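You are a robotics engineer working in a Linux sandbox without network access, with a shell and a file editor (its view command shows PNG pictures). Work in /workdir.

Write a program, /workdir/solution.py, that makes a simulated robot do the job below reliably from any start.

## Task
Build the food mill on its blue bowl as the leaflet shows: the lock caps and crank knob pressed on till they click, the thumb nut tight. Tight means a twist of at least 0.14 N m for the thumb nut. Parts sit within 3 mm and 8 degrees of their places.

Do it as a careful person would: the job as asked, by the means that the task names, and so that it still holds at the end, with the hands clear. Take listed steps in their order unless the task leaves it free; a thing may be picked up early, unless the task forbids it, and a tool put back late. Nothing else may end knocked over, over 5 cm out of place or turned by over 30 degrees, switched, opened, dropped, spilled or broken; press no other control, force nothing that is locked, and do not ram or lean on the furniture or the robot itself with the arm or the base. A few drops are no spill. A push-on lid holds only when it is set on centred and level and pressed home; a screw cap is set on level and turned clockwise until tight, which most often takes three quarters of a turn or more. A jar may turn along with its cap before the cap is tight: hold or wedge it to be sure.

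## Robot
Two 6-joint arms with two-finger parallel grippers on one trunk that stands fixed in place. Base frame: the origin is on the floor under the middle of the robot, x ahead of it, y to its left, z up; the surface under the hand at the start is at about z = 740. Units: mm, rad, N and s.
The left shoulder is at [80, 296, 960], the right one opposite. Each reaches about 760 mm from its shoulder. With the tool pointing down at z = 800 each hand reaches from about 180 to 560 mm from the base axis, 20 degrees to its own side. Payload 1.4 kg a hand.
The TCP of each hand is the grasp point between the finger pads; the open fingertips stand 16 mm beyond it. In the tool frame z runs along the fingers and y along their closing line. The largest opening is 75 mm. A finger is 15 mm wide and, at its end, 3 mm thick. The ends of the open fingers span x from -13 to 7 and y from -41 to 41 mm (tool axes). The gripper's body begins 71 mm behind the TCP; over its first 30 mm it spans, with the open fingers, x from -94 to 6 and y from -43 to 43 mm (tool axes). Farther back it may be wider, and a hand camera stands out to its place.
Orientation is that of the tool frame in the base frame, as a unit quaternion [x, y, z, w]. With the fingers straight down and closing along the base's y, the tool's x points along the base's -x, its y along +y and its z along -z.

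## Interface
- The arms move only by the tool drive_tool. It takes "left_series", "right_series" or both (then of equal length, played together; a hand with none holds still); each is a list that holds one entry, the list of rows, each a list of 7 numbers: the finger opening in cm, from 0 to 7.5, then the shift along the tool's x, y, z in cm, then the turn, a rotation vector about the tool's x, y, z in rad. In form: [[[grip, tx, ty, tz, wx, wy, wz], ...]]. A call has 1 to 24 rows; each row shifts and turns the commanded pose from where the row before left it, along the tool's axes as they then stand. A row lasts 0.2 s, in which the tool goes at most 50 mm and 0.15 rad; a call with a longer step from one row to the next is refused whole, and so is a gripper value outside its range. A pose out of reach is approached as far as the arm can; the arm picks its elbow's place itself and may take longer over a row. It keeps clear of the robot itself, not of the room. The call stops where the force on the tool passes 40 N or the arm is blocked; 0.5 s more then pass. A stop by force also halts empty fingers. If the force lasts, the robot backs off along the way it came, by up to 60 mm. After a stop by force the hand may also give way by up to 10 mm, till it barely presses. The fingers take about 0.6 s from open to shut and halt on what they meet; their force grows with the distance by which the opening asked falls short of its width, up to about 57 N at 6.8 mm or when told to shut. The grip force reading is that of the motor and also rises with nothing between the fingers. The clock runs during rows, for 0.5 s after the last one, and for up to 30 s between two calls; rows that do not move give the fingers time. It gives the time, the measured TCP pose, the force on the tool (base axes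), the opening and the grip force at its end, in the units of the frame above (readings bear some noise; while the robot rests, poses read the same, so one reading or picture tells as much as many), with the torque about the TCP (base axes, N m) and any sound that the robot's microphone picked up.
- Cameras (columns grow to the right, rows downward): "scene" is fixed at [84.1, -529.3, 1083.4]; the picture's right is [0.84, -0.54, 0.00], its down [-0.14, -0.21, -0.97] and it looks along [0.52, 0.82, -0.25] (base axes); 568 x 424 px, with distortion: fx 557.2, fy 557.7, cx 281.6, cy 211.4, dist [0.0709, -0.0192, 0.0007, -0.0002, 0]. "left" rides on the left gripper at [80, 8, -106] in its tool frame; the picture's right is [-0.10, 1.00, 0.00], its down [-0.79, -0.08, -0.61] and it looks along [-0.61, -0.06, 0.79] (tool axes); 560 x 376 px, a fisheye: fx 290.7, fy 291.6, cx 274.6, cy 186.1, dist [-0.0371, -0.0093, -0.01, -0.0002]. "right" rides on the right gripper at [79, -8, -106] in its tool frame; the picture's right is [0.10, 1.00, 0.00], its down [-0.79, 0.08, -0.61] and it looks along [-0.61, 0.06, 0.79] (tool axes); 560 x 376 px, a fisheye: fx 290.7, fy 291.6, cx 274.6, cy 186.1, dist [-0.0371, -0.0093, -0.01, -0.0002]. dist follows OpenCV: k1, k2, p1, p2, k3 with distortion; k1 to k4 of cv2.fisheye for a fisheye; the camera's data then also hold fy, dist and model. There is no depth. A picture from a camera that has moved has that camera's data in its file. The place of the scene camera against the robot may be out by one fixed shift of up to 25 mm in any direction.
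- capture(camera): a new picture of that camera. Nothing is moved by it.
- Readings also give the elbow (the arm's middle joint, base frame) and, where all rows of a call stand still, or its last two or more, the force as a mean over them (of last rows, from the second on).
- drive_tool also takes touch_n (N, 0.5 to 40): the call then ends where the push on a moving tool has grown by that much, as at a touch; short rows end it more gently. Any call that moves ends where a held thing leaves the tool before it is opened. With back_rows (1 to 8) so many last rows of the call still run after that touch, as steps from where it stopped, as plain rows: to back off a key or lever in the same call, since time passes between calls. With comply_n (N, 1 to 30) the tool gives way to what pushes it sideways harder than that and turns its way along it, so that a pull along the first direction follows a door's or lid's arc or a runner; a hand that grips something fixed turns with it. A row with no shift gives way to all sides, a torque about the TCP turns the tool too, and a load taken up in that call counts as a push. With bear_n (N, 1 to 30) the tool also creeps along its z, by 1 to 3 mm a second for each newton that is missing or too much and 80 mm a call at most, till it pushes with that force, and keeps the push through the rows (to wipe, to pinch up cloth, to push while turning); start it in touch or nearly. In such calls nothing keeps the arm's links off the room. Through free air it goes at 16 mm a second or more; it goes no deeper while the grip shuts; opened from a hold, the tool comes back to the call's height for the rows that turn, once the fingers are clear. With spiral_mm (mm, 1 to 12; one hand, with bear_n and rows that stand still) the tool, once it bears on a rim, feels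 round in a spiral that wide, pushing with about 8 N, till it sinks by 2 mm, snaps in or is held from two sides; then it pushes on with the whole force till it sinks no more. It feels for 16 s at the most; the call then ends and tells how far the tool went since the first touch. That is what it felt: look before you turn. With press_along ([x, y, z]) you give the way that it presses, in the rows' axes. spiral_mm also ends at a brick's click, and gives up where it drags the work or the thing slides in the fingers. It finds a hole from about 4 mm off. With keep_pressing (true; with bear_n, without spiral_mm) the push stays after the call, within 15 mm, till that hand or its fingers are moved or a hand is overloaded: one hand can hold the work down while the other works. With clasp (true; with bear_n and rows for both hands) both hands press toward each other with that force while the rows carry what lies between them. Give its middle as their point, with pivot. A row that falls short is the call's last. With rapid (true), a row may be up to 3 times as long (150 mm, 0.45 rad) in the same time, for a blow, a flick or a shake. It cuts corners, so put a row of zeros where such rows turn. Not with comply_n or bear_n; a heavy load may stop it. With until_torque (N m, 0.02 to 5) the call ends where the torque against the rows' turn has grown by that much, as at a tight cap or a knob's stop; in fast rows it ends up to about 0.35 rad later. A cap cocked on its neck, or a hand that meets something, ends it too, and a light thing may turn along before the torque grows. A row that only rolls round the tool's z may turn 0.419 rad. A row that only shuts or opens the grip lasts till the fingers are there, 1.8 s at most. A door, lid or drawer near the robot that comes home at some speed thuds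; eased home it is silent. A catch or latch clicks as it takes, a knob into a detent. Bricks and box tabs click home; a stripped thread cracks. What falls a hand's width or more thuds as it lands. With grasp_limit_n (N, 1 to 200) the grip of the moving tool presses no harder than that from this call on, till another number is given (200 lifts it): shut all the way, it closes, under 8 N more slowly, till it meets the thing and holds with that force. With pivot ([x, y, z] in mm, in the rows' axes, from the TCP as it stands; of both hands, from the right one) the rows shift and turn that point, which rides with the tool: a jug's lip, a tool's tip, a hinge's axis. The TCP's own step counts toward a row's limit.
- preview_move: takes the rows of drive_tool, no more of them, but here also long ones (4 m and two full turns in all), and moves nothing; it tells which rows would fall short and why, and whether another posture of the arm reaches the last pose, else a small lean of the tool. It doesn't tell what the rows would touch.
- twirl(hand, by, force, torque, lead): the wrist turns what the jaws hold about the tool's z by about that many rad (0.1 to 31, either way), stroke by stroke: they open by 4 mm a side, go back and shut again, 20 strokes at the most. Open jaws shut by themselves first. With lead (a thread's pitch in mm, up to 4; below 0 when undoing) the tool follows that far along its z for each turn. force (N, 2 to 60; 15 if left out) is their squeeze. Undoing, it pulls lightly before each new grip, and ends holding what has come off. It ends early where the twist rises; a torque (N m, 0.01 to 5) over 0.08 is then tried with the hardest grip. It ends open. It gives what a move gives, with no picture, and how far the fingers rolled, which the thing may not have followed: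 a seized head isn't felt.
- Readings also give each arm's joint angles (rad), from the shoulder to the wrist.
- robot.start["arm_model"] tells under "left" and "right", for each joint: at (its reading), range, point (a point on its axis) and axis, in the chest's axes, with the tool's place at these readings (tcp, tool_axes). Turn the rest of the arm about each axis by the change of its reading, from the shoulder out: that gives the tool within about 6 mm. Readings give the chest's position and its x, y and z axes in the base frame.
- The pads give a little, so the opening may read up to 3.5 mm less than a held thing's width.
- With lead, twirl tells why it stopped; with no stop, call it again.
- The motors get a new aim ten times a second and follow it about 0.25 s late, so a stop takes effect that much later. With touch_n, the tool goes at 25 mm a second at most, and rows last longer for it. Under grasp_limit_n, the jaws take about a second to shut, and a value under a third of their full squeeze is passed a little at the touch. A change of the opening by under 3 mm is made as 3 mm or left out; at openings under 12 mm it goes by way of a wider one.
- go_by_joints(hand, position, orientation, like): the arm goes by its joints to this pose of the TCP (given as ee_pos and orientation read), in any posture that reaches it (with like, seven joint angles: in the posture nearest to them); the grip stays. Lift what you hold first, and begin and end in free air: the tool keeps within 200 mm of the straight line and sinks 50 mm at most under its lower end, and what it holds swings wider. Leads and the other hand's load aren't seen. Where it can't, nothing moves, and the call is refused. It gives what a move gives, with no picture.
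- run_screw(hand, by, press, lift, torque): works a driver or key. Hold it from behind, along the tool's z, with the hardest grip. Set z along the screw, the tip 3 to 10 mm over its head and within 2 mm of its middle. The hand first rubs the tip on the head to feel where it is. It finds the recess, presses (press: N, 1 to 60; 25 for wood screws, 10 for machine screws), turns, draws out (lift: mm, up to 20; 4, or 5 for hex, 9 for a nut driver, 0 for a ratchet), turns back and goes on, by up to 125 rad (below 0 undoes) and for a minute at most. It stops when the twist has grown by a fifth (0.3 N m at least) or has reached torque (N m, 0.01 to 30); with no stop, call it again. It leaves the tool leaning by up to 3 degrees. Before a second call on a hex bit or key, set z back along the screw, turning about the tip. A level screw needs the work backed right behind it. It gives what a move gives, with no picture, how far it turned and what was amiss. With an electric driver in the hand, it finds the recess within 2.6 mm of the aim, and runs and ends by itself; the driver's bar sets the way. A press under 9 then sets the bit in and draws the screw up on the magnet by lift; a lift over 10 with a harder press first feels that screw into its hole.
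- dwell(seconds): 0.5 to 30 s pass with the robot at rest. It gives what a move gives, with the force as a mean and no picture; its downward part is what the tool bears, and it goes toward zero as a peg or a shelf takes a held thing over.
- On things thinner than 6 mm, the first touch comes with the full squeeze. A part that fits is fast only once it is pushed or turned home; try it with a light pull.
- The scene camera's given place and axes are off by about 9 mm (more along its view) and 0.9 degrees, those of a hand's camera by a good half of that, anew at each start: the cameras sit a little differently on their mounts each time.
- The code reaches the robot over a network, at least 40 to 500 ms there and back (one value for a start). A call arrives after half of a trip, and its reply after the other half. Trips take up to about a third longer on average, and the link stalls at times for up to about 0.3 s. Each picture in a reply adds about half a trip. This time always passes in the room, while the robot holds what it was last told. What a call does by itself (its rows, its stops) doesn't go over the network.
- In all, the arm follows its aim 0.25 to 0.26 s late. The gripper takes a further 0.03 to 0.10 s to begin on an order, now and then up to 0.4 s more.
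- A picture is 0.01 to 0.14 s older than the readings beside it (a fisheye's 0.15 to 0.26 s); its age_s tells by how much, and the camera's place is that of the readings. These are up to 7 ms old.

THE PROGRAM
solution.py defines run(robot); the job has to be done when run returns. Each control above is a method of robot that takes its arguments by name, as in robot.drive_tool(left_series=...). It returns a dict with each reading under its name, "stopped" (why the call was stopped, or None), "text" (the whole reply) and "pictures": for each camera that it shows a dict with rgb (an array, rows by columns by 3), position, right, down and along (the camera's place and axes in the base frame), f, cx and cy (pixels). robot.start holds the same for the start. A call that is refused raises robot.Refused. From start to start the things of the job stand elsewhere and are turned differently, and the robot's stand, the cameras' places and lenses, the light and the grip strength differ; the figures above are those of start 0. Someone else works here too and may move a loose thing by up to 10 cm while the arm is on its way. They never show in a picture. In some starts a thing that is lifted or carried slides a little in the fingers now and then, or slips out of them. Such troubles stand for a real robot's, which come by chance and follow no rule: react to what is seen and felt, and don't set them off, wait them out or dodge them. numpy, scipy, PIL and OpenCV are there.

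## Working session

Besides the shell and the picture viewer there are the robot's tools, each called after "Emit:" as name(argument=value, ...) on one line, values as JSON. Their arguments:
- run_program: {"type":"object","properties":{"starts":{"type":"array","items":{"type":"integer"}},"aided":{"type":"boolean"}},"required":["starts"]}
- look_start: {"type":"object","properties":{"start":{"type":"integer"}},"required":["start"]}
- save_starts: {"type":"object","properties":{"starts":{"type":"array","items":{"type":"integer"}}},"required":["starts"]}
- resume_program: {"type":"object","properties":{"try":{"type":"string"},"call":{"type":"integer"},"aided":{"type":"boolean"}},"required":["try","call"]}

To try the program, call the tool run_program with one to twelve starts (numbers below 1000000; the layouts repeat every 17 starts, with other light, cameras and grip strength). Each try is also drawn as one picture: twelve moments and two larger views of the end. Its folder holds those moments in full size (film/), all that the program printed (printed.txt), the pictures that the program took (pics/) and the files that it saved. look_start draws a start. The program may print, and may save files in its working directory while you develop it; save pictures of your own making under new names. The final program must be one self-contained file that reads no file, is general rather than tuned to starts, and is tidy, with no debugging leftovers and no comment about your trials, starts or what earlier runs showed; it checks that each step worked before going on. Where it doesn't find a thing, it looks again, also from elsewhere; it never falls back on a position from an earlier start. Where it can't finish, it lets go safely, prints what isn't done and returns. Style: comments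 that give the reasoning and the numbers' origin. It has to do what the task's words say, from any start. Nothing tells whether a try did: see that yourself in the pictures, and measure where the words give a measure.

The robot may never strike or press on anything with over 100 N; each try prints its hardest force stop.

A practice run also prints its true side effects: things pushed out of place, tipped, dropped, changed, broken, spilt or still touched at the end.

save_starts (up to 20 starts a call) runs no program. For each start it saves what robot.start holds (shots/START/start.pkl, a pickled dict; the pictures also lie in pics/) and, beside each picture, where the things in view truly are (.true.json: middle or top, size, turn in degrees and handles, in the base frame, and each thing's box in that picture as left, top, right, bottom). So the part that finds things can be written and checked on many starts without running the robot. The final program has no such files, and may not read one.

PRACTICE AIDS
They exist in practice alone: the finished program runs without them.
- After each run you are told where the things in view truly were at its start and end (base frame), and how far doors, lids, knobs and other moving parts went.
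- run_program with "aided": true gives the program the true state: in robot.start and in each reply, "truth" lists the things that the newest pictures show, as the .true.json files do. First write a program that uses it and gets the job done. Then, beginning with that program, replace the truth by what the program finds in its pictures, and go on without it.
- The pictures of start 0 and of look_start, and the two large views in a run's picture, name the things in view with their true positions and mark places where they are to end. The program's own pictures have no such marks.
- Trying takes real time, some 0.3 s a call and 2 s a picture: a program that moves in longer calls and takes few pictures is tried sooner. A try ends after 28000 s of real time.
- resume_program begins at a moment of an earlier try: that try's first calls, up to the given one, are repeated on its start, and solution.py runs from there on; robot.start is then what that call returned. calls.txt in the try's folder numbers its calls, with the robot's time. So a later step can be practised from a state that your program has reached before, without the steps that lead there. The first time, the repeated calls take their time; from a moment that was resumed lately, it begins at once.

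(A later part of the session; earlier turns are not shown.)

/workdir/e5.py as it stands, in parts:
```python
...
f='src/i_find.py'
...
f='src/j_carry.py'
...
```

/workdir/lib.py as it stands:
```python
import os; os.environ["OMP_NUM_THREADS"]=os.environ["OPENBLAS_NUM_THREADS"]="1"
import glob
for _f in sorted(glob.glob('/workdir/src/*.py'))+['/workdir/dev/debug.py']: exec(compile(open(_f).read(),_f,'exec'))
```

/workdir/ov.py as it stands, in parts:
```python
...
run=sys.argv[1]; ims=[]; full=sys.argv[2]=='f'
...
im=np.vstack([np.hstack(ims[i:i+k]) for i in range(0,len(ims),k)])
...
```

```bash
cd /workdir; for s in 83 85 93; do echo "=== $s"; awk '/== knob/{p=1} p' runs/041_start$s/trace.txt | grep -vE "hover miss|seen at|CHECKPOINT|stroke|widest|nut over" | cut -c1-150 | awk '/look/{l=l" |"substr($0,index($0,"look")+5); next} {if(l!="")print "      ",substr(l,1,200); l=""; print}'; done
```

```text
=== 83
[983] == knob
        |l bow:0.83! hop:0.83 bri:0.82 |l bow:0.89! hop:0.84 bri:0.75
[989]  crank askew -12.7 (true -13) crank 101/102 rotor 114/-65 sd 0.4 nut-rot 133
        |r bow:0.82 hop:0.64 bri:0.00! kno:0.64 |r bow:0.84 hop:0.86 bri:0.74 kno:0.76
[996]  pick left pitch 22 knob est [333.9 -66.4 750.3] y167 t89.8 z750.3 true [331 -71 751] y-13 t88 z739
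        |l kno:0.96 |l kno:0.95 |l kno:0.93
[1009]  picked left open 31.2 slid [-0.5 -0.6 -0.1 -0.5 -0.2  0.5]
        |l bow:0.82 hop:0.89 bri:0.79 kno:0.93
[1017]  lower knob -> 1.5 at [-0.5  0.8 -1.5] F [-3.1   2.67 10.95]
        |l hop:0.94 bri:0.87 bow:0.73 kno:0.72 |l bow:0.82 hop:0.81 bri:0.00! kno:0.82
[1025]  pick left pitch 30 knob est [360.7  40.6 751. ] y-147 t90.0 z751.0 true [358  36 751] y30 t88 z739
        |l bow:1.00 kno:0.91 |l bow:0.91 kno:0.91 |l bow:0.97! kno:0.94
[1037]  picked left open 20.8 slid [ 0.5 -0.2  0.1 -0.4 -1.9  0. ]
        |l bow:0.00! hop:0.90 bri:0.79 cra:0.74 kno:0.98 |r bow:0.00! hop:0.86 bri:0.85 cra:0.90 kno:0.94 |l bow:0.00! hop:0.90 bri:0.71 cra:0.76 kno:0.96 |r bow:0.00! hop:0.82 bri:0.86 cra:0.87 kno:0.97 |l 
[1089]  lower knob -> 1.1 at [ 2.8  0.  -0.5] F [-2.04  1.05  3.54]
[1092]   !! ['heard: snap']
[1093]  pressed True [[-0.49, 0.53, 6.6], [0.99, 0.64, 10.73], [0.87, -0.21, 13.5], [-0.97, 0.65, 0.41]]
        |l bow:0.00! hop:0.83 bri:0.87 cra:0.88 kno:0.76 |r bow:0.00! hop:0.87 bri:0.88 cra:0.95 kno:0.91
[1100]  left knob est [472.9 142.  890.2] y-18 t1.6 z874.5 true [471 137 890] y161 t1 z873 | hopper est [482.6  96.1 830.3] y-12 t0.2 z784.2 true [481
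        |l bow:0.82 hop:0.84 bri:0.81 |l bow:0.95! hop:0.84 bri:0.83
[1106]  crank askew -9.7 (true -13) crank 104/102 rotor 113/-65 sd 0.6 nut-rot 133
        |l bow:0.87 hop:0.87 bri:0.82 kno:0.80 |l bow:0.81 hop:0.88 bri:0.78 kno:0.78 |l bow:0.94 hop:0.85 bri:0.82 |l bow:1.00! hop:0.77 bri:0.82
[1124]  crank askew 6.7 (true -9) crank -3/111 rotor -10/-60 sd 0.7 nut-rot 133
        |l bow:0.00! hop:0.94 bri:0.73 kno:0.20!
[1127] SETBACK the knob is not where it was seen
[1127] WITHDRAW left None False
[1131] WITHDRAW right None False
[1135] == knob
        |l bow:0.85 hop:0.82 bri:0.78 |l bow:0.90 hop:0.81 bri:0.79
[1142]  mill hopper est [482.5  95.7 830.3] y-12 t0.2 z784.2 true [481  92 830] y-12 t0 z784
        |l bow:0.71! hop:0.75 bri:0.81 |l bow:0.99! hop:0.77 bri:0.85
[1148]  crank askew -8.6 (true -9) crank 110/111 rotor 119/-60 sd 0.6 nut-rot 133
        |l bow:0.95 hop:0.80 bri:0.83 cra:0.94 kno:0.89 |r cra:0.00! kno:0.00!
[1151]  left knob est [466.6 140.7 889.2] y-9 t3.7 z873.5 true [464 136 890] y170 t1 z874 | hopper est [482.3  95.5 830.3] y-12 t0.2 z784.2 true [481 
        |l bow:0.81 hop:0.85 bri:0.86 |l bow:0.94! hop:0.79 bri:0.83
[1156]  crank askew -11.0 (true -9) crank 108/111 rotor 119/-60 sd 0.7 nut-rot 133
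        |l bow:0.80! hop:0.91 bri:0.77 kno:0.74 |l bow:0.84! hop:0.89 bri:0.78 kno:0.80 |l bow:0.83 hop:0.83 bri:0.82 |l bow:1.00! hop:0.77 bri:0.85
[1176]  crank askew -6.9 (true -8) crank 121/120 rotor 128/-52 sd 0.6 nut-rot 134
        |l bow:0.86! hop:0.87 bri:0.65 kno:0.87 |l bow:0.76 hop:0.85 bri:0.78 kno:0.84 |l bow:0.00! hop:0.81 bri:0.84 |l bow:0.92 hop:0.81 bri:0.80
[1194]  crank askew -5.0 (true -8) crank 128/126 rotor 133/-46 sd 0.5 nut-rot 133
[1196]   SURPRISE l knob
        |l bow:0.81 hop:0.86 bri:0.74 kno:0.79 |l bow:0.88 hop:0.87 bri:0.83 kno:0.78 |l bow:0.98! hop:0.80 bri:0.81 |l bow:0.91 hop:0.81 bri:0.78
[1210]  crank askew -6.1 (true -7) crank 130/129 rotor 136/-44 sd 0.5 nut-rot 133
        |l bow:0.84 hop:0.85 bri:0.72 kno:0.80 |l bow:0.84 hop:0.84 bri:0.79 kno:0.82
[1224] SETBACK the crank stays -6 degrees askew on the shaft
[1224] WITHDRAW left None False
[1228] WITHDRAW right None False
[1232] == knob
        |l bow:0.90! hop:0.89 bri:0.86 |l bow:0.88 hop:0.81 bri:0.81
[1239]  mill hopper est [482.3  95.4 830.3] y-12 t0.3 z784.2 true [481  92 830] y-12 t0 z784
        |l bow:0.77! hop:0.77 bri:0.80 |l bow:0.93 hop:0.84 bri:0.81
[1243]  crank askew -7.5 (true -7) crank 131/131 rotor 139/-42 sd 0.5 nut-rot 134
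        |l bow:0.91 hop:0.82 bri:0.83 cra:0.86 kno:0.89 |r cra:0.00! kno:0.00!
[1245]  left knob est [452.9 131.2 888.8] y10 t1.8 z873.1 true [450 126 890] y-165 t1 z874 | hopper est [482.6  95.8 830.3] y-12 t0.3 z784.2 true [481
        |l bow:0.95! hop:0.78 bri:0.75 |l bow:0.95 hop:0.86 bri:0.81
[1251]  crank askew -8.1 (true -7) crank 132/131 rotor 140/-42 sd 0.5 nut-rot 134
        |l bow:0.89 hop:0.86 bri:0.71 kno:0.81 |l bow:0.91 hop:0.86 bri:0.79 kno:0.79 |l bow:0.90! hop:0.78 bri:0.79 |l bow:0.89 hop:0.81 bri:0.77
[1271]  crank askew -5.9 (true -6) crank 138/137 rotor 144/-37 sd 0.6 nut-rot 133
        |l bow:0.89 hop:0.83 bri:0.78 kno:0.68 |l bow:0.89 hop:0.91 bri:0.81 kno:0.76 |l bow:0.83! hop:0.82 bri:0.88 |l bow:0.92 hop:0.85 bri:0.85
[1290]  crank askew -5.0 (true -6) crank 142/140 rotor 147/-34 sd 0.5 nut-rot 133
        |l bow:0.85 hop:0.86 bri:0.76 kno:0.71 |l bow:0.83 hop:0.90 bri:0.79 kno:0.74 |l bow:0.79! hop:0.78 bri:0.86 |l bow:0.91 hop:0.83 bri:0.82
[1308]  crank askew -3.4 (true -3) crank 144/144 rotor 148/-33 sd 0.5 nut-rot 133
=== 85
[998] == knob
        |l bow:1.00! hop:0.79 bri:0.72 |l bow:0.91! hop:0.79 bri:0.84
[1002]  crank askew -11.0 (true -12) crank 89/89 rotor 40/-139 sd 0.5 nut-rot -174
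        |l bow:0.87 hop:0.90 bri:0.95 kno:0.73 |l kno:0.83
[1009]  pick left pitch 30 knob est [298.7 101.1 751.2] y31 t89.9 z751.2 true [300 105 751] y-149 t88 z739
        |l bow:0.00! kno:0.96 |l kno:0.98 |l bow:0.00! kno:0.98
[1020]  picked left open 20.9 slid [ 0.4  0.1  0.8  0.2 -1.8 -0. ]
        |l bow:0.00! hop:0.87 bri:0.85 cra:0.80 kno:0.96 |r bow:0.00! hop:0.84 bri:0.81 cra:0.87 kno:0.98 |l bow:0.00! hop:0.80 bri:0.88 cra:0.81 kno:0.96 |r bow:0.00! hop:0.87 bri:0.83 cra:0.88 kno:0.91 |l 
[1070]  lower knob -> 0.2 at [ 7.1 -0.1 -1.7] F [-1.87  0.03  7.19]
[1074]   !! ['heard: snap']
[1075]  pressed True [[3.46, 1.25, 7.86], [2.24, 1.86, 11.99], [1.43, 2.03, 14.91], [-0.26, -0.2, -2.07]]
[1079]   SURPRISE l bridge
        |l bow:0.00! hop:0.82 bri:0.91 cra:0.67 kno:0.80 |r bow:0.00! hop:0.86 bri:0.85 cra:0.92 kno:0.89
[1081]  left knob est [527.4 299.8 890.2] y-3 t1.4 z874.5 true [529 301 890] y178 t1 z874 | hopper est [523.9 251.6 830.2] y10 t0.2 z784.1 true [525 2
        |l bow:1.00! hop:0.79 bri:0.73 |l bow:0.90! hop:0.81 bri:0.90
[1086]  crank askew -11.5 (true -12) crank 86/86 rotor 37/-142 sd 0.6 nut-rot -174
        |l bow:0.00! hop:0.84 bri:0.93 kno:0.81 |l bow:0.90! hop:0.85 bri:0.89 kno:0.72 |l bow:0.96! hop:0.82 bri:0.76 |l bow:0.85! hop:0.80 bri:0.88
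[1101]  crank askew -4.7 (true -12) crank 22/94 rotor -33/-134 sd 0.7 nut-rot -174
        |l bow:0.00! hop:0.74 bri:0.77! kno:0.35!
[1104] SETBACK the knob is not where it was seen
[1104] WITHDRAW left None False
[1108] WITHDRAW right None False
[1112] == knob
        |l bow:0.87! hop:0.82 bri:0.72 |l bow:0.86 hop:0.85 bri:0.92
[1118]  mill hopper est [524.2 250.  830.2] y11 t0.2 z784.1 true [525 252 830] y-169 t0 z784
        |l bow:1.00! hop:0.76 bri:0.74 |l bow:0.97! hop:0.80 bri:0.90
[1122]  crank askew -7.3 (true -12) crank 94/94 rotor 41/-134 sd 0.9 nut-rot -174
        |l bow:0.97! hop:0.82 bri:0.92 cra:0.86 kno:0.95 |r cra:0.00! kno:0.00!
[1124]  left knob est [523.1 298.8 889. ] y4 t2.0 z873.4 true [523 301 890] y-171 t1 z874 | hopper est [524.6 250.2 830.2] y11 t0.2 z784.1 true [525 2
        |l bow:0.88! hop:0.82 bri:0.75 |l bow:0.92! hop:0.80 bri:0.84
[1130]  crank askew -9.8 (true -12) crank 94/94 rotor 44/-134 sd 0.7 nut-rot -174
        |l bow:0.00! hop:0.84 bri:0.84 kno:0.86 |l bow:1.00! hop:0.82 bri:0.85 kno:0.83 |l bow:1.00! hop:0.79 bri:0.79 |l bow:0.99! hop:0.80 bri:0.85
[1148]  crank askew -5.2 (true -7) crank 102/102 rotor 47/-131 sd 0.9 nut-rot -174
        |l bow:0.00! hop:0.84 bri:0.84 kno:0.81 |l bow:0.90! hop:0.86 bri:0.89 kno:0.84 |l bow:0.89! hop:0.84 bri:0.80 |l bow:1.00! hop:0.82 bri:0.92
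[1166]  crank askew 0.7 (true -7) crank 22/105 rotor -39/-128 sd 0.8 nut-rot -175
=== 93
[937] == knob
        |l bow:0.93! hop:0.86 bri:0.81 |l bow:0.68! hop:0.83 bri:0.71
[941]  crank askew -11.6 (true -13) crank 95/95 rotor 107/-72 sd 0.5 nut-rot 129
        |l hop:0.98 bri:0.00! bow:0.81 kno:0.90 |l bow:0.74 hop:0.88 bri:0.00! kno:0.97
[946]  pick left pitch 22 knob est [386.1 213.9 751.1] y110 t89.8 z751.0 true [387 216 751] y-70 t88 z739
        |l bow:0.71 hop:0.95 bri:0.00! kno:0.89 |l bow:0.80 hop:0.92! bri:0.00! kno:0.77 |l bow:0.66 hop:1.00! bri:0.00! kno:0.77
[957]  picked left open 21.0 slid [ 0.7  0.1  0.5  0.3 -4.6  0. ]
        |l bow:0.80 hop:0.84 bri:0.00! kno:0.88
[966]  lower knob -> 1.0 at [ 0.1  0.4 -0.9] F [-1.75  1.4   7.17]
        |l hop:0.93 bri:0.00! bow:0.78 kno:0.97 |l bow:0.79 hop:0.95 bri:0.79 kno:0.84 |l bow:0.74 hop:0.92 bri:0.77 kno:0.82
[976]  pick left pitch 30 knob est [380.2  58.5 751. ] y-118 t90.0 z751.0 true [381  61 751] y60 t88 z739
        |l bow:0.96 kno:0.93 |l kno:0.91 |l bow:0.82 kno:1.00
[989]  picked left open 21.0 slid [ 1.2 -0.   0.4 -0.1 -1.5  0. ]
        |l bow:0.00! hop:0.90 bri:0.80 cra:0.80 kno:0.94 |r bow:0.00! hop:0.92 bri:0.90 cra:0.92 kno:0.97 |l bow:0.00! hop:0.89 bri:0.79 cra:0.81 kno:0.94 |r bow:0.00! hop:0.96 bri:0.91 cra:0.90 kno:0.97 |l 
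[1030]  lower knob -> 1.1 at [ 3.4 -0.7 -0.2] F [-1.11  0.85  3.4 ]
[1033]   !! ['heard: snap']
[1034]  pressed True [[1.44, -0.06, 5.95], [2.52, -0.05, 9.66], [1.79, -0.05, 12.02], [-1.1, 0.52, 1.17]]
        |l bow:0.00! hop:0.82 bri:0.84 cra:0.85 kno:0.80 |r bow:0.00! hop:0.94 bri:0.89 cra:0.93 kno:0.93
[1041]  left knob est [512.8 162.4 890.1] y-27 t1.6 z874.5 true [513 164 890] y152 t1 z873 | hopper est [514.5 114.7 830.3] y-10 t0.1 z784.2 true [515
        |l bow:0.91! hop:0.85 bri:0.83 |l bow:0.88 hop:0.80 bri:0.71
[1046]  crank askew -10.6 (true -12) crank 93/93 rotor 103/-75 sd 0.6 nut-rot 129
        |l bow:0.00! hop:0.81 bri:0.87 kno:0.78 |l bow:0.00! hop:0.81 bri:0.76 kno:0.77 |l bow:0.86! hop:0.79 bri:0.85 |l bow:0.81 hop:0.82 bri:0.71
[1063]  crank askew -10.1 (true -11) crank 101/101 rotor 111/-68 sd 0.6 nut-rot 129
        |l bow:0.95! hop:0.86 bri:0.80 kno:0.79 |l bow:0.88! hop:0.88 bri:0.72 kno:0.84 |l bow:0.93! hop:0.78 bri:0.82 |l bow:0.88! hop:0.83 bri:0.68
[1082]  crank askew -9.3 (true -10) crank 110/110 rotor 119/-60 sd 0.6 nut-rot 129
        |l bow:1.00! hop:0.90 bri:0.83 kno:0.85 |l bow:0.83! hop:0.90 bri:0.78 kno:0.84 |l bow:0.92! hop:0.84 bri:0.81 |l bow:0.83 hop:0.81 bri:0.70
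[1098]  crank askew -8.5 (true -9) crank 118/118 rotor 126/-53 sd 0.6 nut-rot 129
        |l bow:1.00! hop:0.87 bri:0.81 kno:0.84 |l bow:0.78! hop:0.87 bri:0.78 kno:0.84
[1111] SETBACK the crank stays -8 degrees askew on the shaft
[1111] WITHDRAW left None False
[1115] WITHDRAW right None False
[1119] == knob
        |l bow:0.81 hop:0.85 bri:0.72 |l bow:0.89 hop:0.85 bri:0.77
[1126]  mill hopper est [514.4 114.  830.3] y-10 t0.1 z784.2 true [515 116 830] y170 t0 z784
        |l bow:0.85! hop:0.85 bri:0.81 |l bow:0.95! hop:0.78 bri:0.76
[1130]  crank askew -8.0 (true -8) crank 123/124 rotor 131/-48 sd 0.5 nut-rot 129
        |l bow:0.92! hop:0.81 bri:0.77 cra:0.95 kno:0.82 |r cra:0.00! kno:0.00!
[1132]  left knob est [491.2 154.4 888.1] y3 t2.4 z872.5 true [490 155 890] y-174 t1 z873 | hopper est [514.8 114.1 830.3] y-10 t0.1 z784.2 true [515 
        |l bow:0.89! hop:0.85 bri:0.83 |l bow:1.00! hop:0.82 bri:0.81
[1136]  crank askew -8.4 (true -8) crank 124/124 rotor 132/-48 sd 0.5 nut-rot 129
        |l bow:0.86! hop:0.91 bri:0.76 kno:0.81 |l bow:0.83! hop:0.86 bri:0.77 kno:0.82 |l bow:0.79! hop:0.87 bri:0.85 |l bow:0.89! hop:0.82 bri:0.76
[1154]  crank askew -6.5 (true -8) crank 129/129 rotor 136/-43 sd 0.5 nut-rot 129
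        |l bow:0.91! hop:0.88 bri:0.74 kno:0.78 |l bow:0.91! hop:0.86 bri:0.80 kno:0.83 |l bow:0.80! hop:0.86 bri:0.86 |l bow:1.00! hop:0.79 bri:0.74
[1174]  crank askew 0.2 (true -2) crank 135/135 rotor 135/-43 sd 0.5 nut-rot 129
```

```bash
cd /workdir; for r in $(ls runs | grep -E '^(036|037|040|041)_'); do echo "$r $(grep -h 'stroke 34' runs/$r/trace.txt | tail -1 | grep -oE '([0-9.]+ +){0,2}[0-9.]+ *\]' | head -1) fr $(grep -h ' friction' runs/$r/trace.txt | tail -1| awk '{print $3}') :: $(awk '/left knob/{p=1} p' runs/$r/trace.txt | grep 'crank askew' | sed -E 's/.*askew (\S+) \(true (\S+)\) crank \S+\/(\S+) rotor \S+\/(\S+).*/\1(\2;r\4)/' | tr '\n' ' ')"; done | cut -c1-200
```

```text
036_start46 1109] fr 0.076 :: -9.9(-9;r61) -7.5(-5;r67) -0.2(2;r68) 
036_start47 951] fr 0.072 :: -10.1(-11;r-79) -1.1(-2;r-79) 
036_start48  fr  :: 
036_start49  fr  :: 
036_start50 1052] fr 0.067 :: 
036_start51 1083] fr 0.070 :: -6.9(-6;r-51) -6.6(-6;r-46) -6.2(-5;r-40) 3.4(-1;r-39) 
036_start52  fr  :: 
036_start53  fr  :: 
036_start54 1048] fr 0.060 :: -3.4(-3;r-92) -3.0(-3;r-94) 
036_start55  fr  :: 
036_start56 1086] fr 0.062 :: -8.7(-9;r-170) -6.7(-5;r-167) -2.6(-1;r-165) 
036_start57 1265] fr 0.075 :: 
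037_start58 967] fr 0.060 :: -4.7(-6;r163) -5.1(-6;r163) -4.8(-6;r163) 
037_start59 1072] fr 0.072 :: -10.3(-9;r-84) -7.9(-8;r-76) -1.7(-4;r-73) 
037_start60 976] fr 0.060 :: -2.6(-4;r95) 
037_start61  fr  :: 
037_start62 987] fr 0.064 :: -5.1(-8;r146) -5.4(-7;r149) -2.2(-3;r150) 
037_start63 1069] fr 0.066 :: -10.3(-11;r161) -3.9(-4;r163) 
037_start64  fr  :: 
037_start65 1011] fr 0.066 :: -6.2(-3;r-150) -3.9(-2;r-146) 
037_start66  fr  :: 
037_start67 1034] fr 0.060 :: -9.1(-11;r-134) -11.8(-10;r-128) -7.9(-4;r-123) -1.3(2;r-122) 
037_start68 1074] fr 0.056 :: -5.9(-3;r-72) 2.6(1;r-71) 
037_start69 1068] fr 0.057 :: -3.3(-4;r-61) 
040_start70  fr  :: 
040_start71 1027] fr 0.051 :: -8.6(-7;r-81) 0.2(0;r-81) 
040_start72  fr  :: 
040_start73 1074] fr 0.060 :: -6.5(-6;r159) -0.1(0;r159) 
040_start74 993] fr 0.067 :: -1.0(-1;r-128) 
040_start75 948] fr 0.068 :: -3.6(-5;r160) 
040_start76 1187] fr 0.065 :: -1.9(-1;r-81) 
040_start77 940] fr 0.060 :: -2.3(-2;r74) 
040_start78 922] fr 0.063 :: -1.4(-4;r-95) 
040_start79 1020] fr 0.059 :: -4.2(-3;r-141) -0.7(1;r-139) 
040_start80 1125] fr 0.074 :: -8.5(-8;r157) -0.0(-1;r158) 
040_start81 1020] fr 0.086 :: -9.0(-9;r42) -3.6(-4;r45) 
041_start82 1067] fr 0.068 :: -4.3(-3;r-150) -1.8(1;r-151) 
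041_start83 979] fr 0.058 :: -9.7(-13;r-65) 6.7(-9;r-60) -8.6(-9;r-60) -11.0(-9;r-60) -6.9(-8;r-52) -5.0(-8;r-46) -6.1(-7;r-44) -7.5(-7;r-42) -8.1(-7;r-42) -5.9(-6;r-37) -5.0(-6;r-34) -3.4(-3;r-33) 
041_start84  fr  :: 
041_start85 994] fr 0.061 :: -11.5(-12;r-142) -4.7(-12;r-134) -7.3(-12;r-134) -9.8(-12;r-134) -5.2(-7;r-131) 0.7(-7;r-128) 
041_start86 947] fr 0.055 :: -10.5(-10;r102) -2.5(-1;r102) 
041_start87  fr 0.078 :: 
041_start88 1115] fr 0.070 :: 0.6(-1;r149) 
041_start89 898] fr 0.071 :: 
041_start90 1047] fr 0.068 :: -8.2(-8;r160) -2.5(-4;r163) 
041_start91 1005] fr 0.066 :: 6.0(-3;r-81) -8.9(-3;r-81) 6.0(-3;r-81) -9.0(-3;r-81) -5.3(-3;r-81) 1.0(1;r-81) 
041_start92 955] fr 0.069 :: 
041_start93 933] fr 0.053 :: -10.6(-12;r-75) -10.1(-11;r-68) -9.3(-10;r-60) -8.5(-9;r-53) -8.0(-8;r-48) -8.4(-8;r-48) -6.5(-8;r-43) 0.2(-2;r-43) 
```

```bash
cd /workdir; cat dev/x18.py; cat ck.py; grep CHECKPOINT runs/041_start93/trace.txt | tail -3; grep CHECKPOINT runs/041_start83/trace.txt | tail -4; for s in 88 91; do echo "=== $s"; awk '/== knob/{p=1} p' runs/041_start$s/trace.txt | grep -vE "hover miss|seen at|CHECKPOINT|stroke|widest|nut over|WITHDRAW|pick|press|lower" | cut -c1-130 | awk '/look/{l=l" |"substr($0,index($0,"look")+5); next} {if(l!="")print "      ",substr(l,1,120); l=""; print}'; done
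```

```text
def run(robot):
    import glob
    global ATTEMPTS
    ATTEMPTS=2
    for s in (39,41,45):
        ck=glob.glob('/workdir/runs/028_start%d/ck_10_*.pkl'%s)[0]
        if norm(np.array(pickle.load(open(ck,'rb'))['nodes'][0]['state'][0][:3,3])-robot.start['left_ee_pos'])<1: break
    b=start(robot,ck)
    try:
        for p in b.cell.parts[10:]:
            if b.persist(b.mount,p): b.done.append(p)
        b.clear_hands()
    except Exception as e:
        import traceback; traceback.print_exc()
    finally: mark(b,'end'); finish()
from lib import *
exec(compile(open('/workdir/dev/debug2.py').read(),'debug2','exec'),globals())
class Dummy:
    class Refused(Exception): pass
    def __init__(s,start): s.start=start
    def preview_move(s,**k): return dict(text='every row')
def load(run,name):
    f=sorted(glob.glob(f'/workdir/runs/{run}/ck_{name}*pkl'))[-1]; d=pickle.load(open(f,'rb')); b=Builder(Dummy(d['start'])); restore(b,d); return b
def goals(b,part): c=b.cell.part(SEATS[part.name][0]); return [c.pose@s for s in b.seats(part)]
_logs={}
def views_of(b,run,a,z):
    """the last picture of each stand between two log entries"""
    if run not in _logs: _logs.clear(); _logs[run]=pickle.load(open(f'/workdir/runs/{run}/log.pkl','rb'))['log']
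    L=_logs[run]; c=b.cell; V=[]; keep=b.belief.snapshot()
    for i in range(max(0,a-30),z):
        n,k,r=L[i]
        if n!='capture':
            for h in c.hands: h.take_in(r)
        elif i>=a and (i+1==z or L[i+1][0]!='capture'):
            c.robot.capture=lambda **kw:r; v=getattr(c,k['camera']).photograph(); v.truth=r.get('truth'); V.append(v)
    b.belief.restore(keep)
    return V
def crop(v,point,mm=25,size=140,fit=None,gamma=.6):
    x=apply(inv(v.hand.camera.pose_at(v.states)),point); u,w=v.pixel(x); s=int(mm/norm(x)*v.focal[0])
    im=cv2.getRectSubPix(v.rgb[:,:,::-1].copy(),(2*s,2*s),(float(u),float(w)))
    im=cv2.resize(np.uint8(255*(im/255)**gamma),(size,size),interpolation=cv2.INTER_CUBIC)
    if fit is not None and len(fit.X):
        for p in v.pixel(apply(fit.pose,fit.X)): cv2.circle(im,tuple(np.int32((((p-(u,w))+s)*size/2/s-.5)*8)),5,(0,255,0),-1,cv2.LINE_AA,3)
    return im
[937] CHECKPOINT 11_937 call 1155 cpu 130 clock [1378.7]
[1119] CHECKPOINT 11_1119 call 1422 cpu 192 clock [1772.2]
[1175] CHECKPOINT end call 1508 cpu 201 clock [1882.4]
[983] CHECKPOINT 11_983 call 1214 cpu 163 clock [1665.6]
[1135] CHECKPOINT 11_1135 call 1446 cpu 183 clock [1996.9]
[1232] CHECKPOINT 11_1232 call 1585 cpu 195 clock [2190.0]
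[1309] CHECKPOINT end call 1700 cpu 205 clock [2344.1]
=== 88
[1118] == knob
        |l bow:0.69! hop:0.78 bri:0.84 |l bow:0.79! hop:0.82 bri:0.68 |l bow:0.76 hop:0.80 bri:0.83
[1124] SETBACK the crank is not seen on the mill
[1132] == knob
        |l bow:0.88 hop:0.85 bri:0.71 |l bow:0.80 hop:0.79 bri:0.65
[1138]  mill hopper est [621.2 214.4 830.2] y-25 t0.2 z784.1 true [625 213 830] y-26 t0 z784
        |l bow:0.70 hop:0.76 bri:0.81 |l bow:0.73! hop:0.83 bri:0.69 |l bow:0.75! hop:0.82 bri:0.82
[1144] SETBACK the crank is not seen on the mill
[1152] == knob
        |l bow:0.91 hop:0.86 bri:0.78 |l bow:0.82 hop:0.76 bri:0.71
[1158]  mill hopper est [621.3 214.4 830.2] y-25 t0.2 z784.1 true [625 213 830] y-26 t0 z784
        |l bow:0.79! hop:0.77 bri:0.82 |l bow:0.80! hop:0.79 bri:0.67
[1162]  crank askew -7.4 (true -5) crank -26/-26 rotor 102/-81 sd 0.6 nut-rot -26
        |l hop:0.74 bri:0.83 bow:0.00! nut:0.72 |l bow:0.00! hop:0.77 bri:0.91 nut:0.79 |l bow:0.00! hop:0.79 bri:0.90 nut:0.84
[1193]   SURPRISE l bridge
        |l bow:0.00! hop:0.66 bri:0.66 nut:0.81
[1205]   SURPRISE l bridge
        |l bow:0.00! hop:0.72 bri:0.77 nut:0.78 |l bow:0.52! hop:0.74 bri:0.70 |l bow:0.70! hop:0.85 bri:0.64
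[1210]  crank askew -3.5 (true -5) crank -141/-141 rotor -17/164 sd 0.5 nut-rot -27
[1210] SEARCH knob
[1219]  find True knob est [533.3  -5.6 751. ] y135 t90.0 z751.0 true [536  -6 751] y-46 t88 z739
        |l bow:0.85 hop:0.68 bri:0.92 |l  |l kno:0.92 |l kno:0.90 |l kno:0.92 |l kno:0.92 |l kno:0.79 |l bow:0.78 hop:0.88 bri:
[1278]   SURPRISE r knob
        |r bow:1.00! hop:0.85 bri:0.94 cra:0.91 kno:0.79 |l bow:0.00! hop:0.76 bri:0.69 cra:0.81 kno:0.78 |r bow:1.00! hop:0.87
[1304]   !! ['the left tool went since the first touch: [-0.7, -1.5, -7.9]', 'stopped in row 2 (left hand): it sank and bears agai
[1304]  feel knob -> 1.9 at [ 4.2 -4.5  0.4] F [-1.28 -0.6   4.67]
        |l bow:0.00! hop:0.80 bri:0.35! cra:0.86 kno:0.80 |r bow:1.00! hop:0.87 bri:0.93 cra:0.89 kno:0.74
[1320]  left knob est [583.  186.8 890.8] y-22 t1.6 z875.1 true [588 186 891] y142 t1 z875 | hopper est [619.9 215.5 830.2] y-23 t
[1320]  PRESS TOP
        |l bow:0.00! hop:0.77 bri:0.31! kno:0.78 |l bow:0.00! hop:0.78 bri:0.32! kno:0.77
[1335]   !! ['heard: snap']
        |l bow:0.67 hop:0.74 bri:0.52!
[1341]   SURPRISE l bridge
        |l bow:0.89 hop:0.83 bri:0.78
[1341]  crank askew 0.6 (true -1) crank -151/-152 rotor -32/149 sd 0.6 nut-rot -27
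=== 91
[1008] == knob
        |l bow:0.72! hop:0.76 bri:0.47! |l bow:0.68! hop:0.78 bri:0.59
[1013]  crank askew -3.9 (true -3) crank 157/157 rotor 101/-80 sd 0.4 nut-rot -72
[1015]   SURPRISE l bridge
        |l bow:0.84 hop:0.85 bri:0.61 kno:0.93 |l bow:0.73 hop:0.86 kno:0.68 |l kno:0.91 |l kno:0.73 |l kno:0.89 |l bow:0.66 ho
[1098]   !! ['heard: snap']
        |l bow:0.00! hop:0.96 bri:0.64! cra:0.65 kno:0.75 |r bow:1.00! hop:0.84 bri:0.85 cra:0.81 kno:0.83
[1104]  left knob est [485.5 172.4 890.4] y-9 t2.6 z874.7 true [492 171 890] y165 t1 z874 | hopper est [529.5 151.5 830.1] y-6 t0.
        |l bow:0.75! hop:0.81 bri:0.74 |l bow:0.69 hop:0.79 bri:0.73
[1110]  crank askew 6.0 (true -3) crank -12/156 rotor -78/-81 sd 0.7 nut-rot -72
        |l bow:0.00! hop:0.93 bri:0.92! kno:0.15!
[1112] SETBACK the knob is not where it was seen
[1120] == knob
        |l bow:0.53! hop:0.74 bri:0.62 |l bow:0.68 hop:0.77 bri:0.62 |l bow:0.85 hop:0.88 bri:0.64
[1128] SETBACK the mill can't be made out
[1136] == knob
        |l bow:0.62! hop:0.82 bri:0.62 |l bow:0.74 hop:0.79 bri:0.60 |l bow:0.84 hop:0.88 bri:0.65
[1146]  mill hopper est [528.1 151.4 830. ] y-7 t0.2 z783.9 true [535 150 830] y-8 t0 z784
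        |l bow:0.61! hop:0.82 bri:0.61 |l bow:0.57! hop:0.73 bri:0.74
[1152]  crank askew -8.9 (true -3) crank 154/156 rotor 103/-81 sd 0.5 nut-rot -72
        |l bow:0.60 hop:0.77 bri:0.79 cra:0.71 kno:0.87 |r cra:0.00! kno:0.00!
[1154]  left knob est [485.2 171.7 889.4] y-8 t0.7 z873.8 true [492 171 890] y165 t1 z874 | hopper est [528.4 151.  830. ] y-8 t0.
        |l bow:0.61! hop:0.82 bri:0.74 |l bow:0.72! hop:0.78 bri:0.75
[1158]  crank askew 6.0 (true -3) crank -12/156 rotor -78/-81 sd 0.6 nut-rot -72
        |l bow:0.00! hop:0.96 bri:0.94 kno:0.24!
[1161] SETBACK the knob is not where it was seen
[1169] == knob
        |l bow:0.66! hop:0.79 bri:0.69 |l bow:0.68 hop:0.81 bri:0.61
[1175]  mill hopper est [528.4 151.2 830. ] y-7 t0.2 z783.9 true [535 150 830] y-8 t0 z784
        |l bow:0.48! hop:0.80 bri:0.58 |l bow:0.62! hop:0.72 bri:0.74
[1180]  crank askew -9.0 (true -3) crank 154/156 rotor 103/-81 sd 0.5 nut-rot -72
        |l bow:0.56! hop:0.74 bri:0.82 cra:0.87 kno:0.81 |r cra:0.00! kno:0.00!
[1182]  left knob est [486.1 172.  888.7] y-9 t1.7 z873.0 true [492 171 890] y165 t1 z874 | hopper est [528.5 150.8 830. ] y-8 t0.
        |l bow:0.64! hop:0.79 bri:0.77 |l bow:0.85! hop:0.72 bri:0.79
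[1187]  crank askew -5.3 (true -3) crank 157/156 rotor 102/-81 sd 0.5 nut-rot -72
[1190]   SURPRISE l knob
        |l bow:0.59! hop:0.86 bri:0.67 kno:0.73 |l bow:0.84! hop:0.86 bri:0.63 kno:0.74 |l bow:0.51! hop:0.81 bri:0.66 |l bow:0
[1205]  crank askew 1.0 (true 1) crank 162/160 rotor 101/-81 sd 0.4 nut-rot -72
```

```bash
cd /workdir; cat ov.py; python - <<'EOF'
import cv2,glob,numpy as np
def pick(run,n):
    fs=sorted(glob.glob(f'runs/{run}/ov/*_left.jpg')); f=min(fs,key=lambda f:abs(int(f.split('/')[-1][:4])-n)); im=cv2.imread(f); im=im[60:620,230:890]; cv2.putText(im,run[-2:]+' '+f[-13:-9],(5,20),0,.7,(0,0,255),2); return im
A=[pick('041_start91',1107),pick('041_start91',1110),pick('041_start88',1120),pick('041_start88',1124),pick('041_start85',1164),pick('041_start85',1166)]
cv2.imwrite('v/a.png',np.vstack([np.hstack(A[:3]),np.hstack(A[3:])]))
EOF
```

```text
import sys,glob,cv2,numpy as np
run=sys.argv[1]; ims=[]; full=sys.argv[2]=='f'
for n in sys.argv[2+full:]:
    f=glob.glob(f'/workdir/runs/{run}/ov/%04d_*.jpg'%int(n))[0]; im=cv2.imread(f)
    im=cv2.resize(im[:,40:1080],None,fx=.66,fy=.66,interpolation=cv2.INTER_AREA) if full else im[0:500,230:890].copy()
    cv2.putText(im,n,(5,20),0,.7,(0,0,255),2); ims.append(im)
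k=min(len(ims),2) if len(ims)<=4 else 3
while len(ims)%k: ims.append(ims[0]*0)
im=np.vstack([np.hstack(ims[i:i+k]) for i in range(0,len(ims),k)])
if k==3: im=cv2.resize(im,None,fx=.7,fy=.7,interpolation=cv2.INTER_AREA)
cv2.imwrite('/workdir/v/a.png',im)
```

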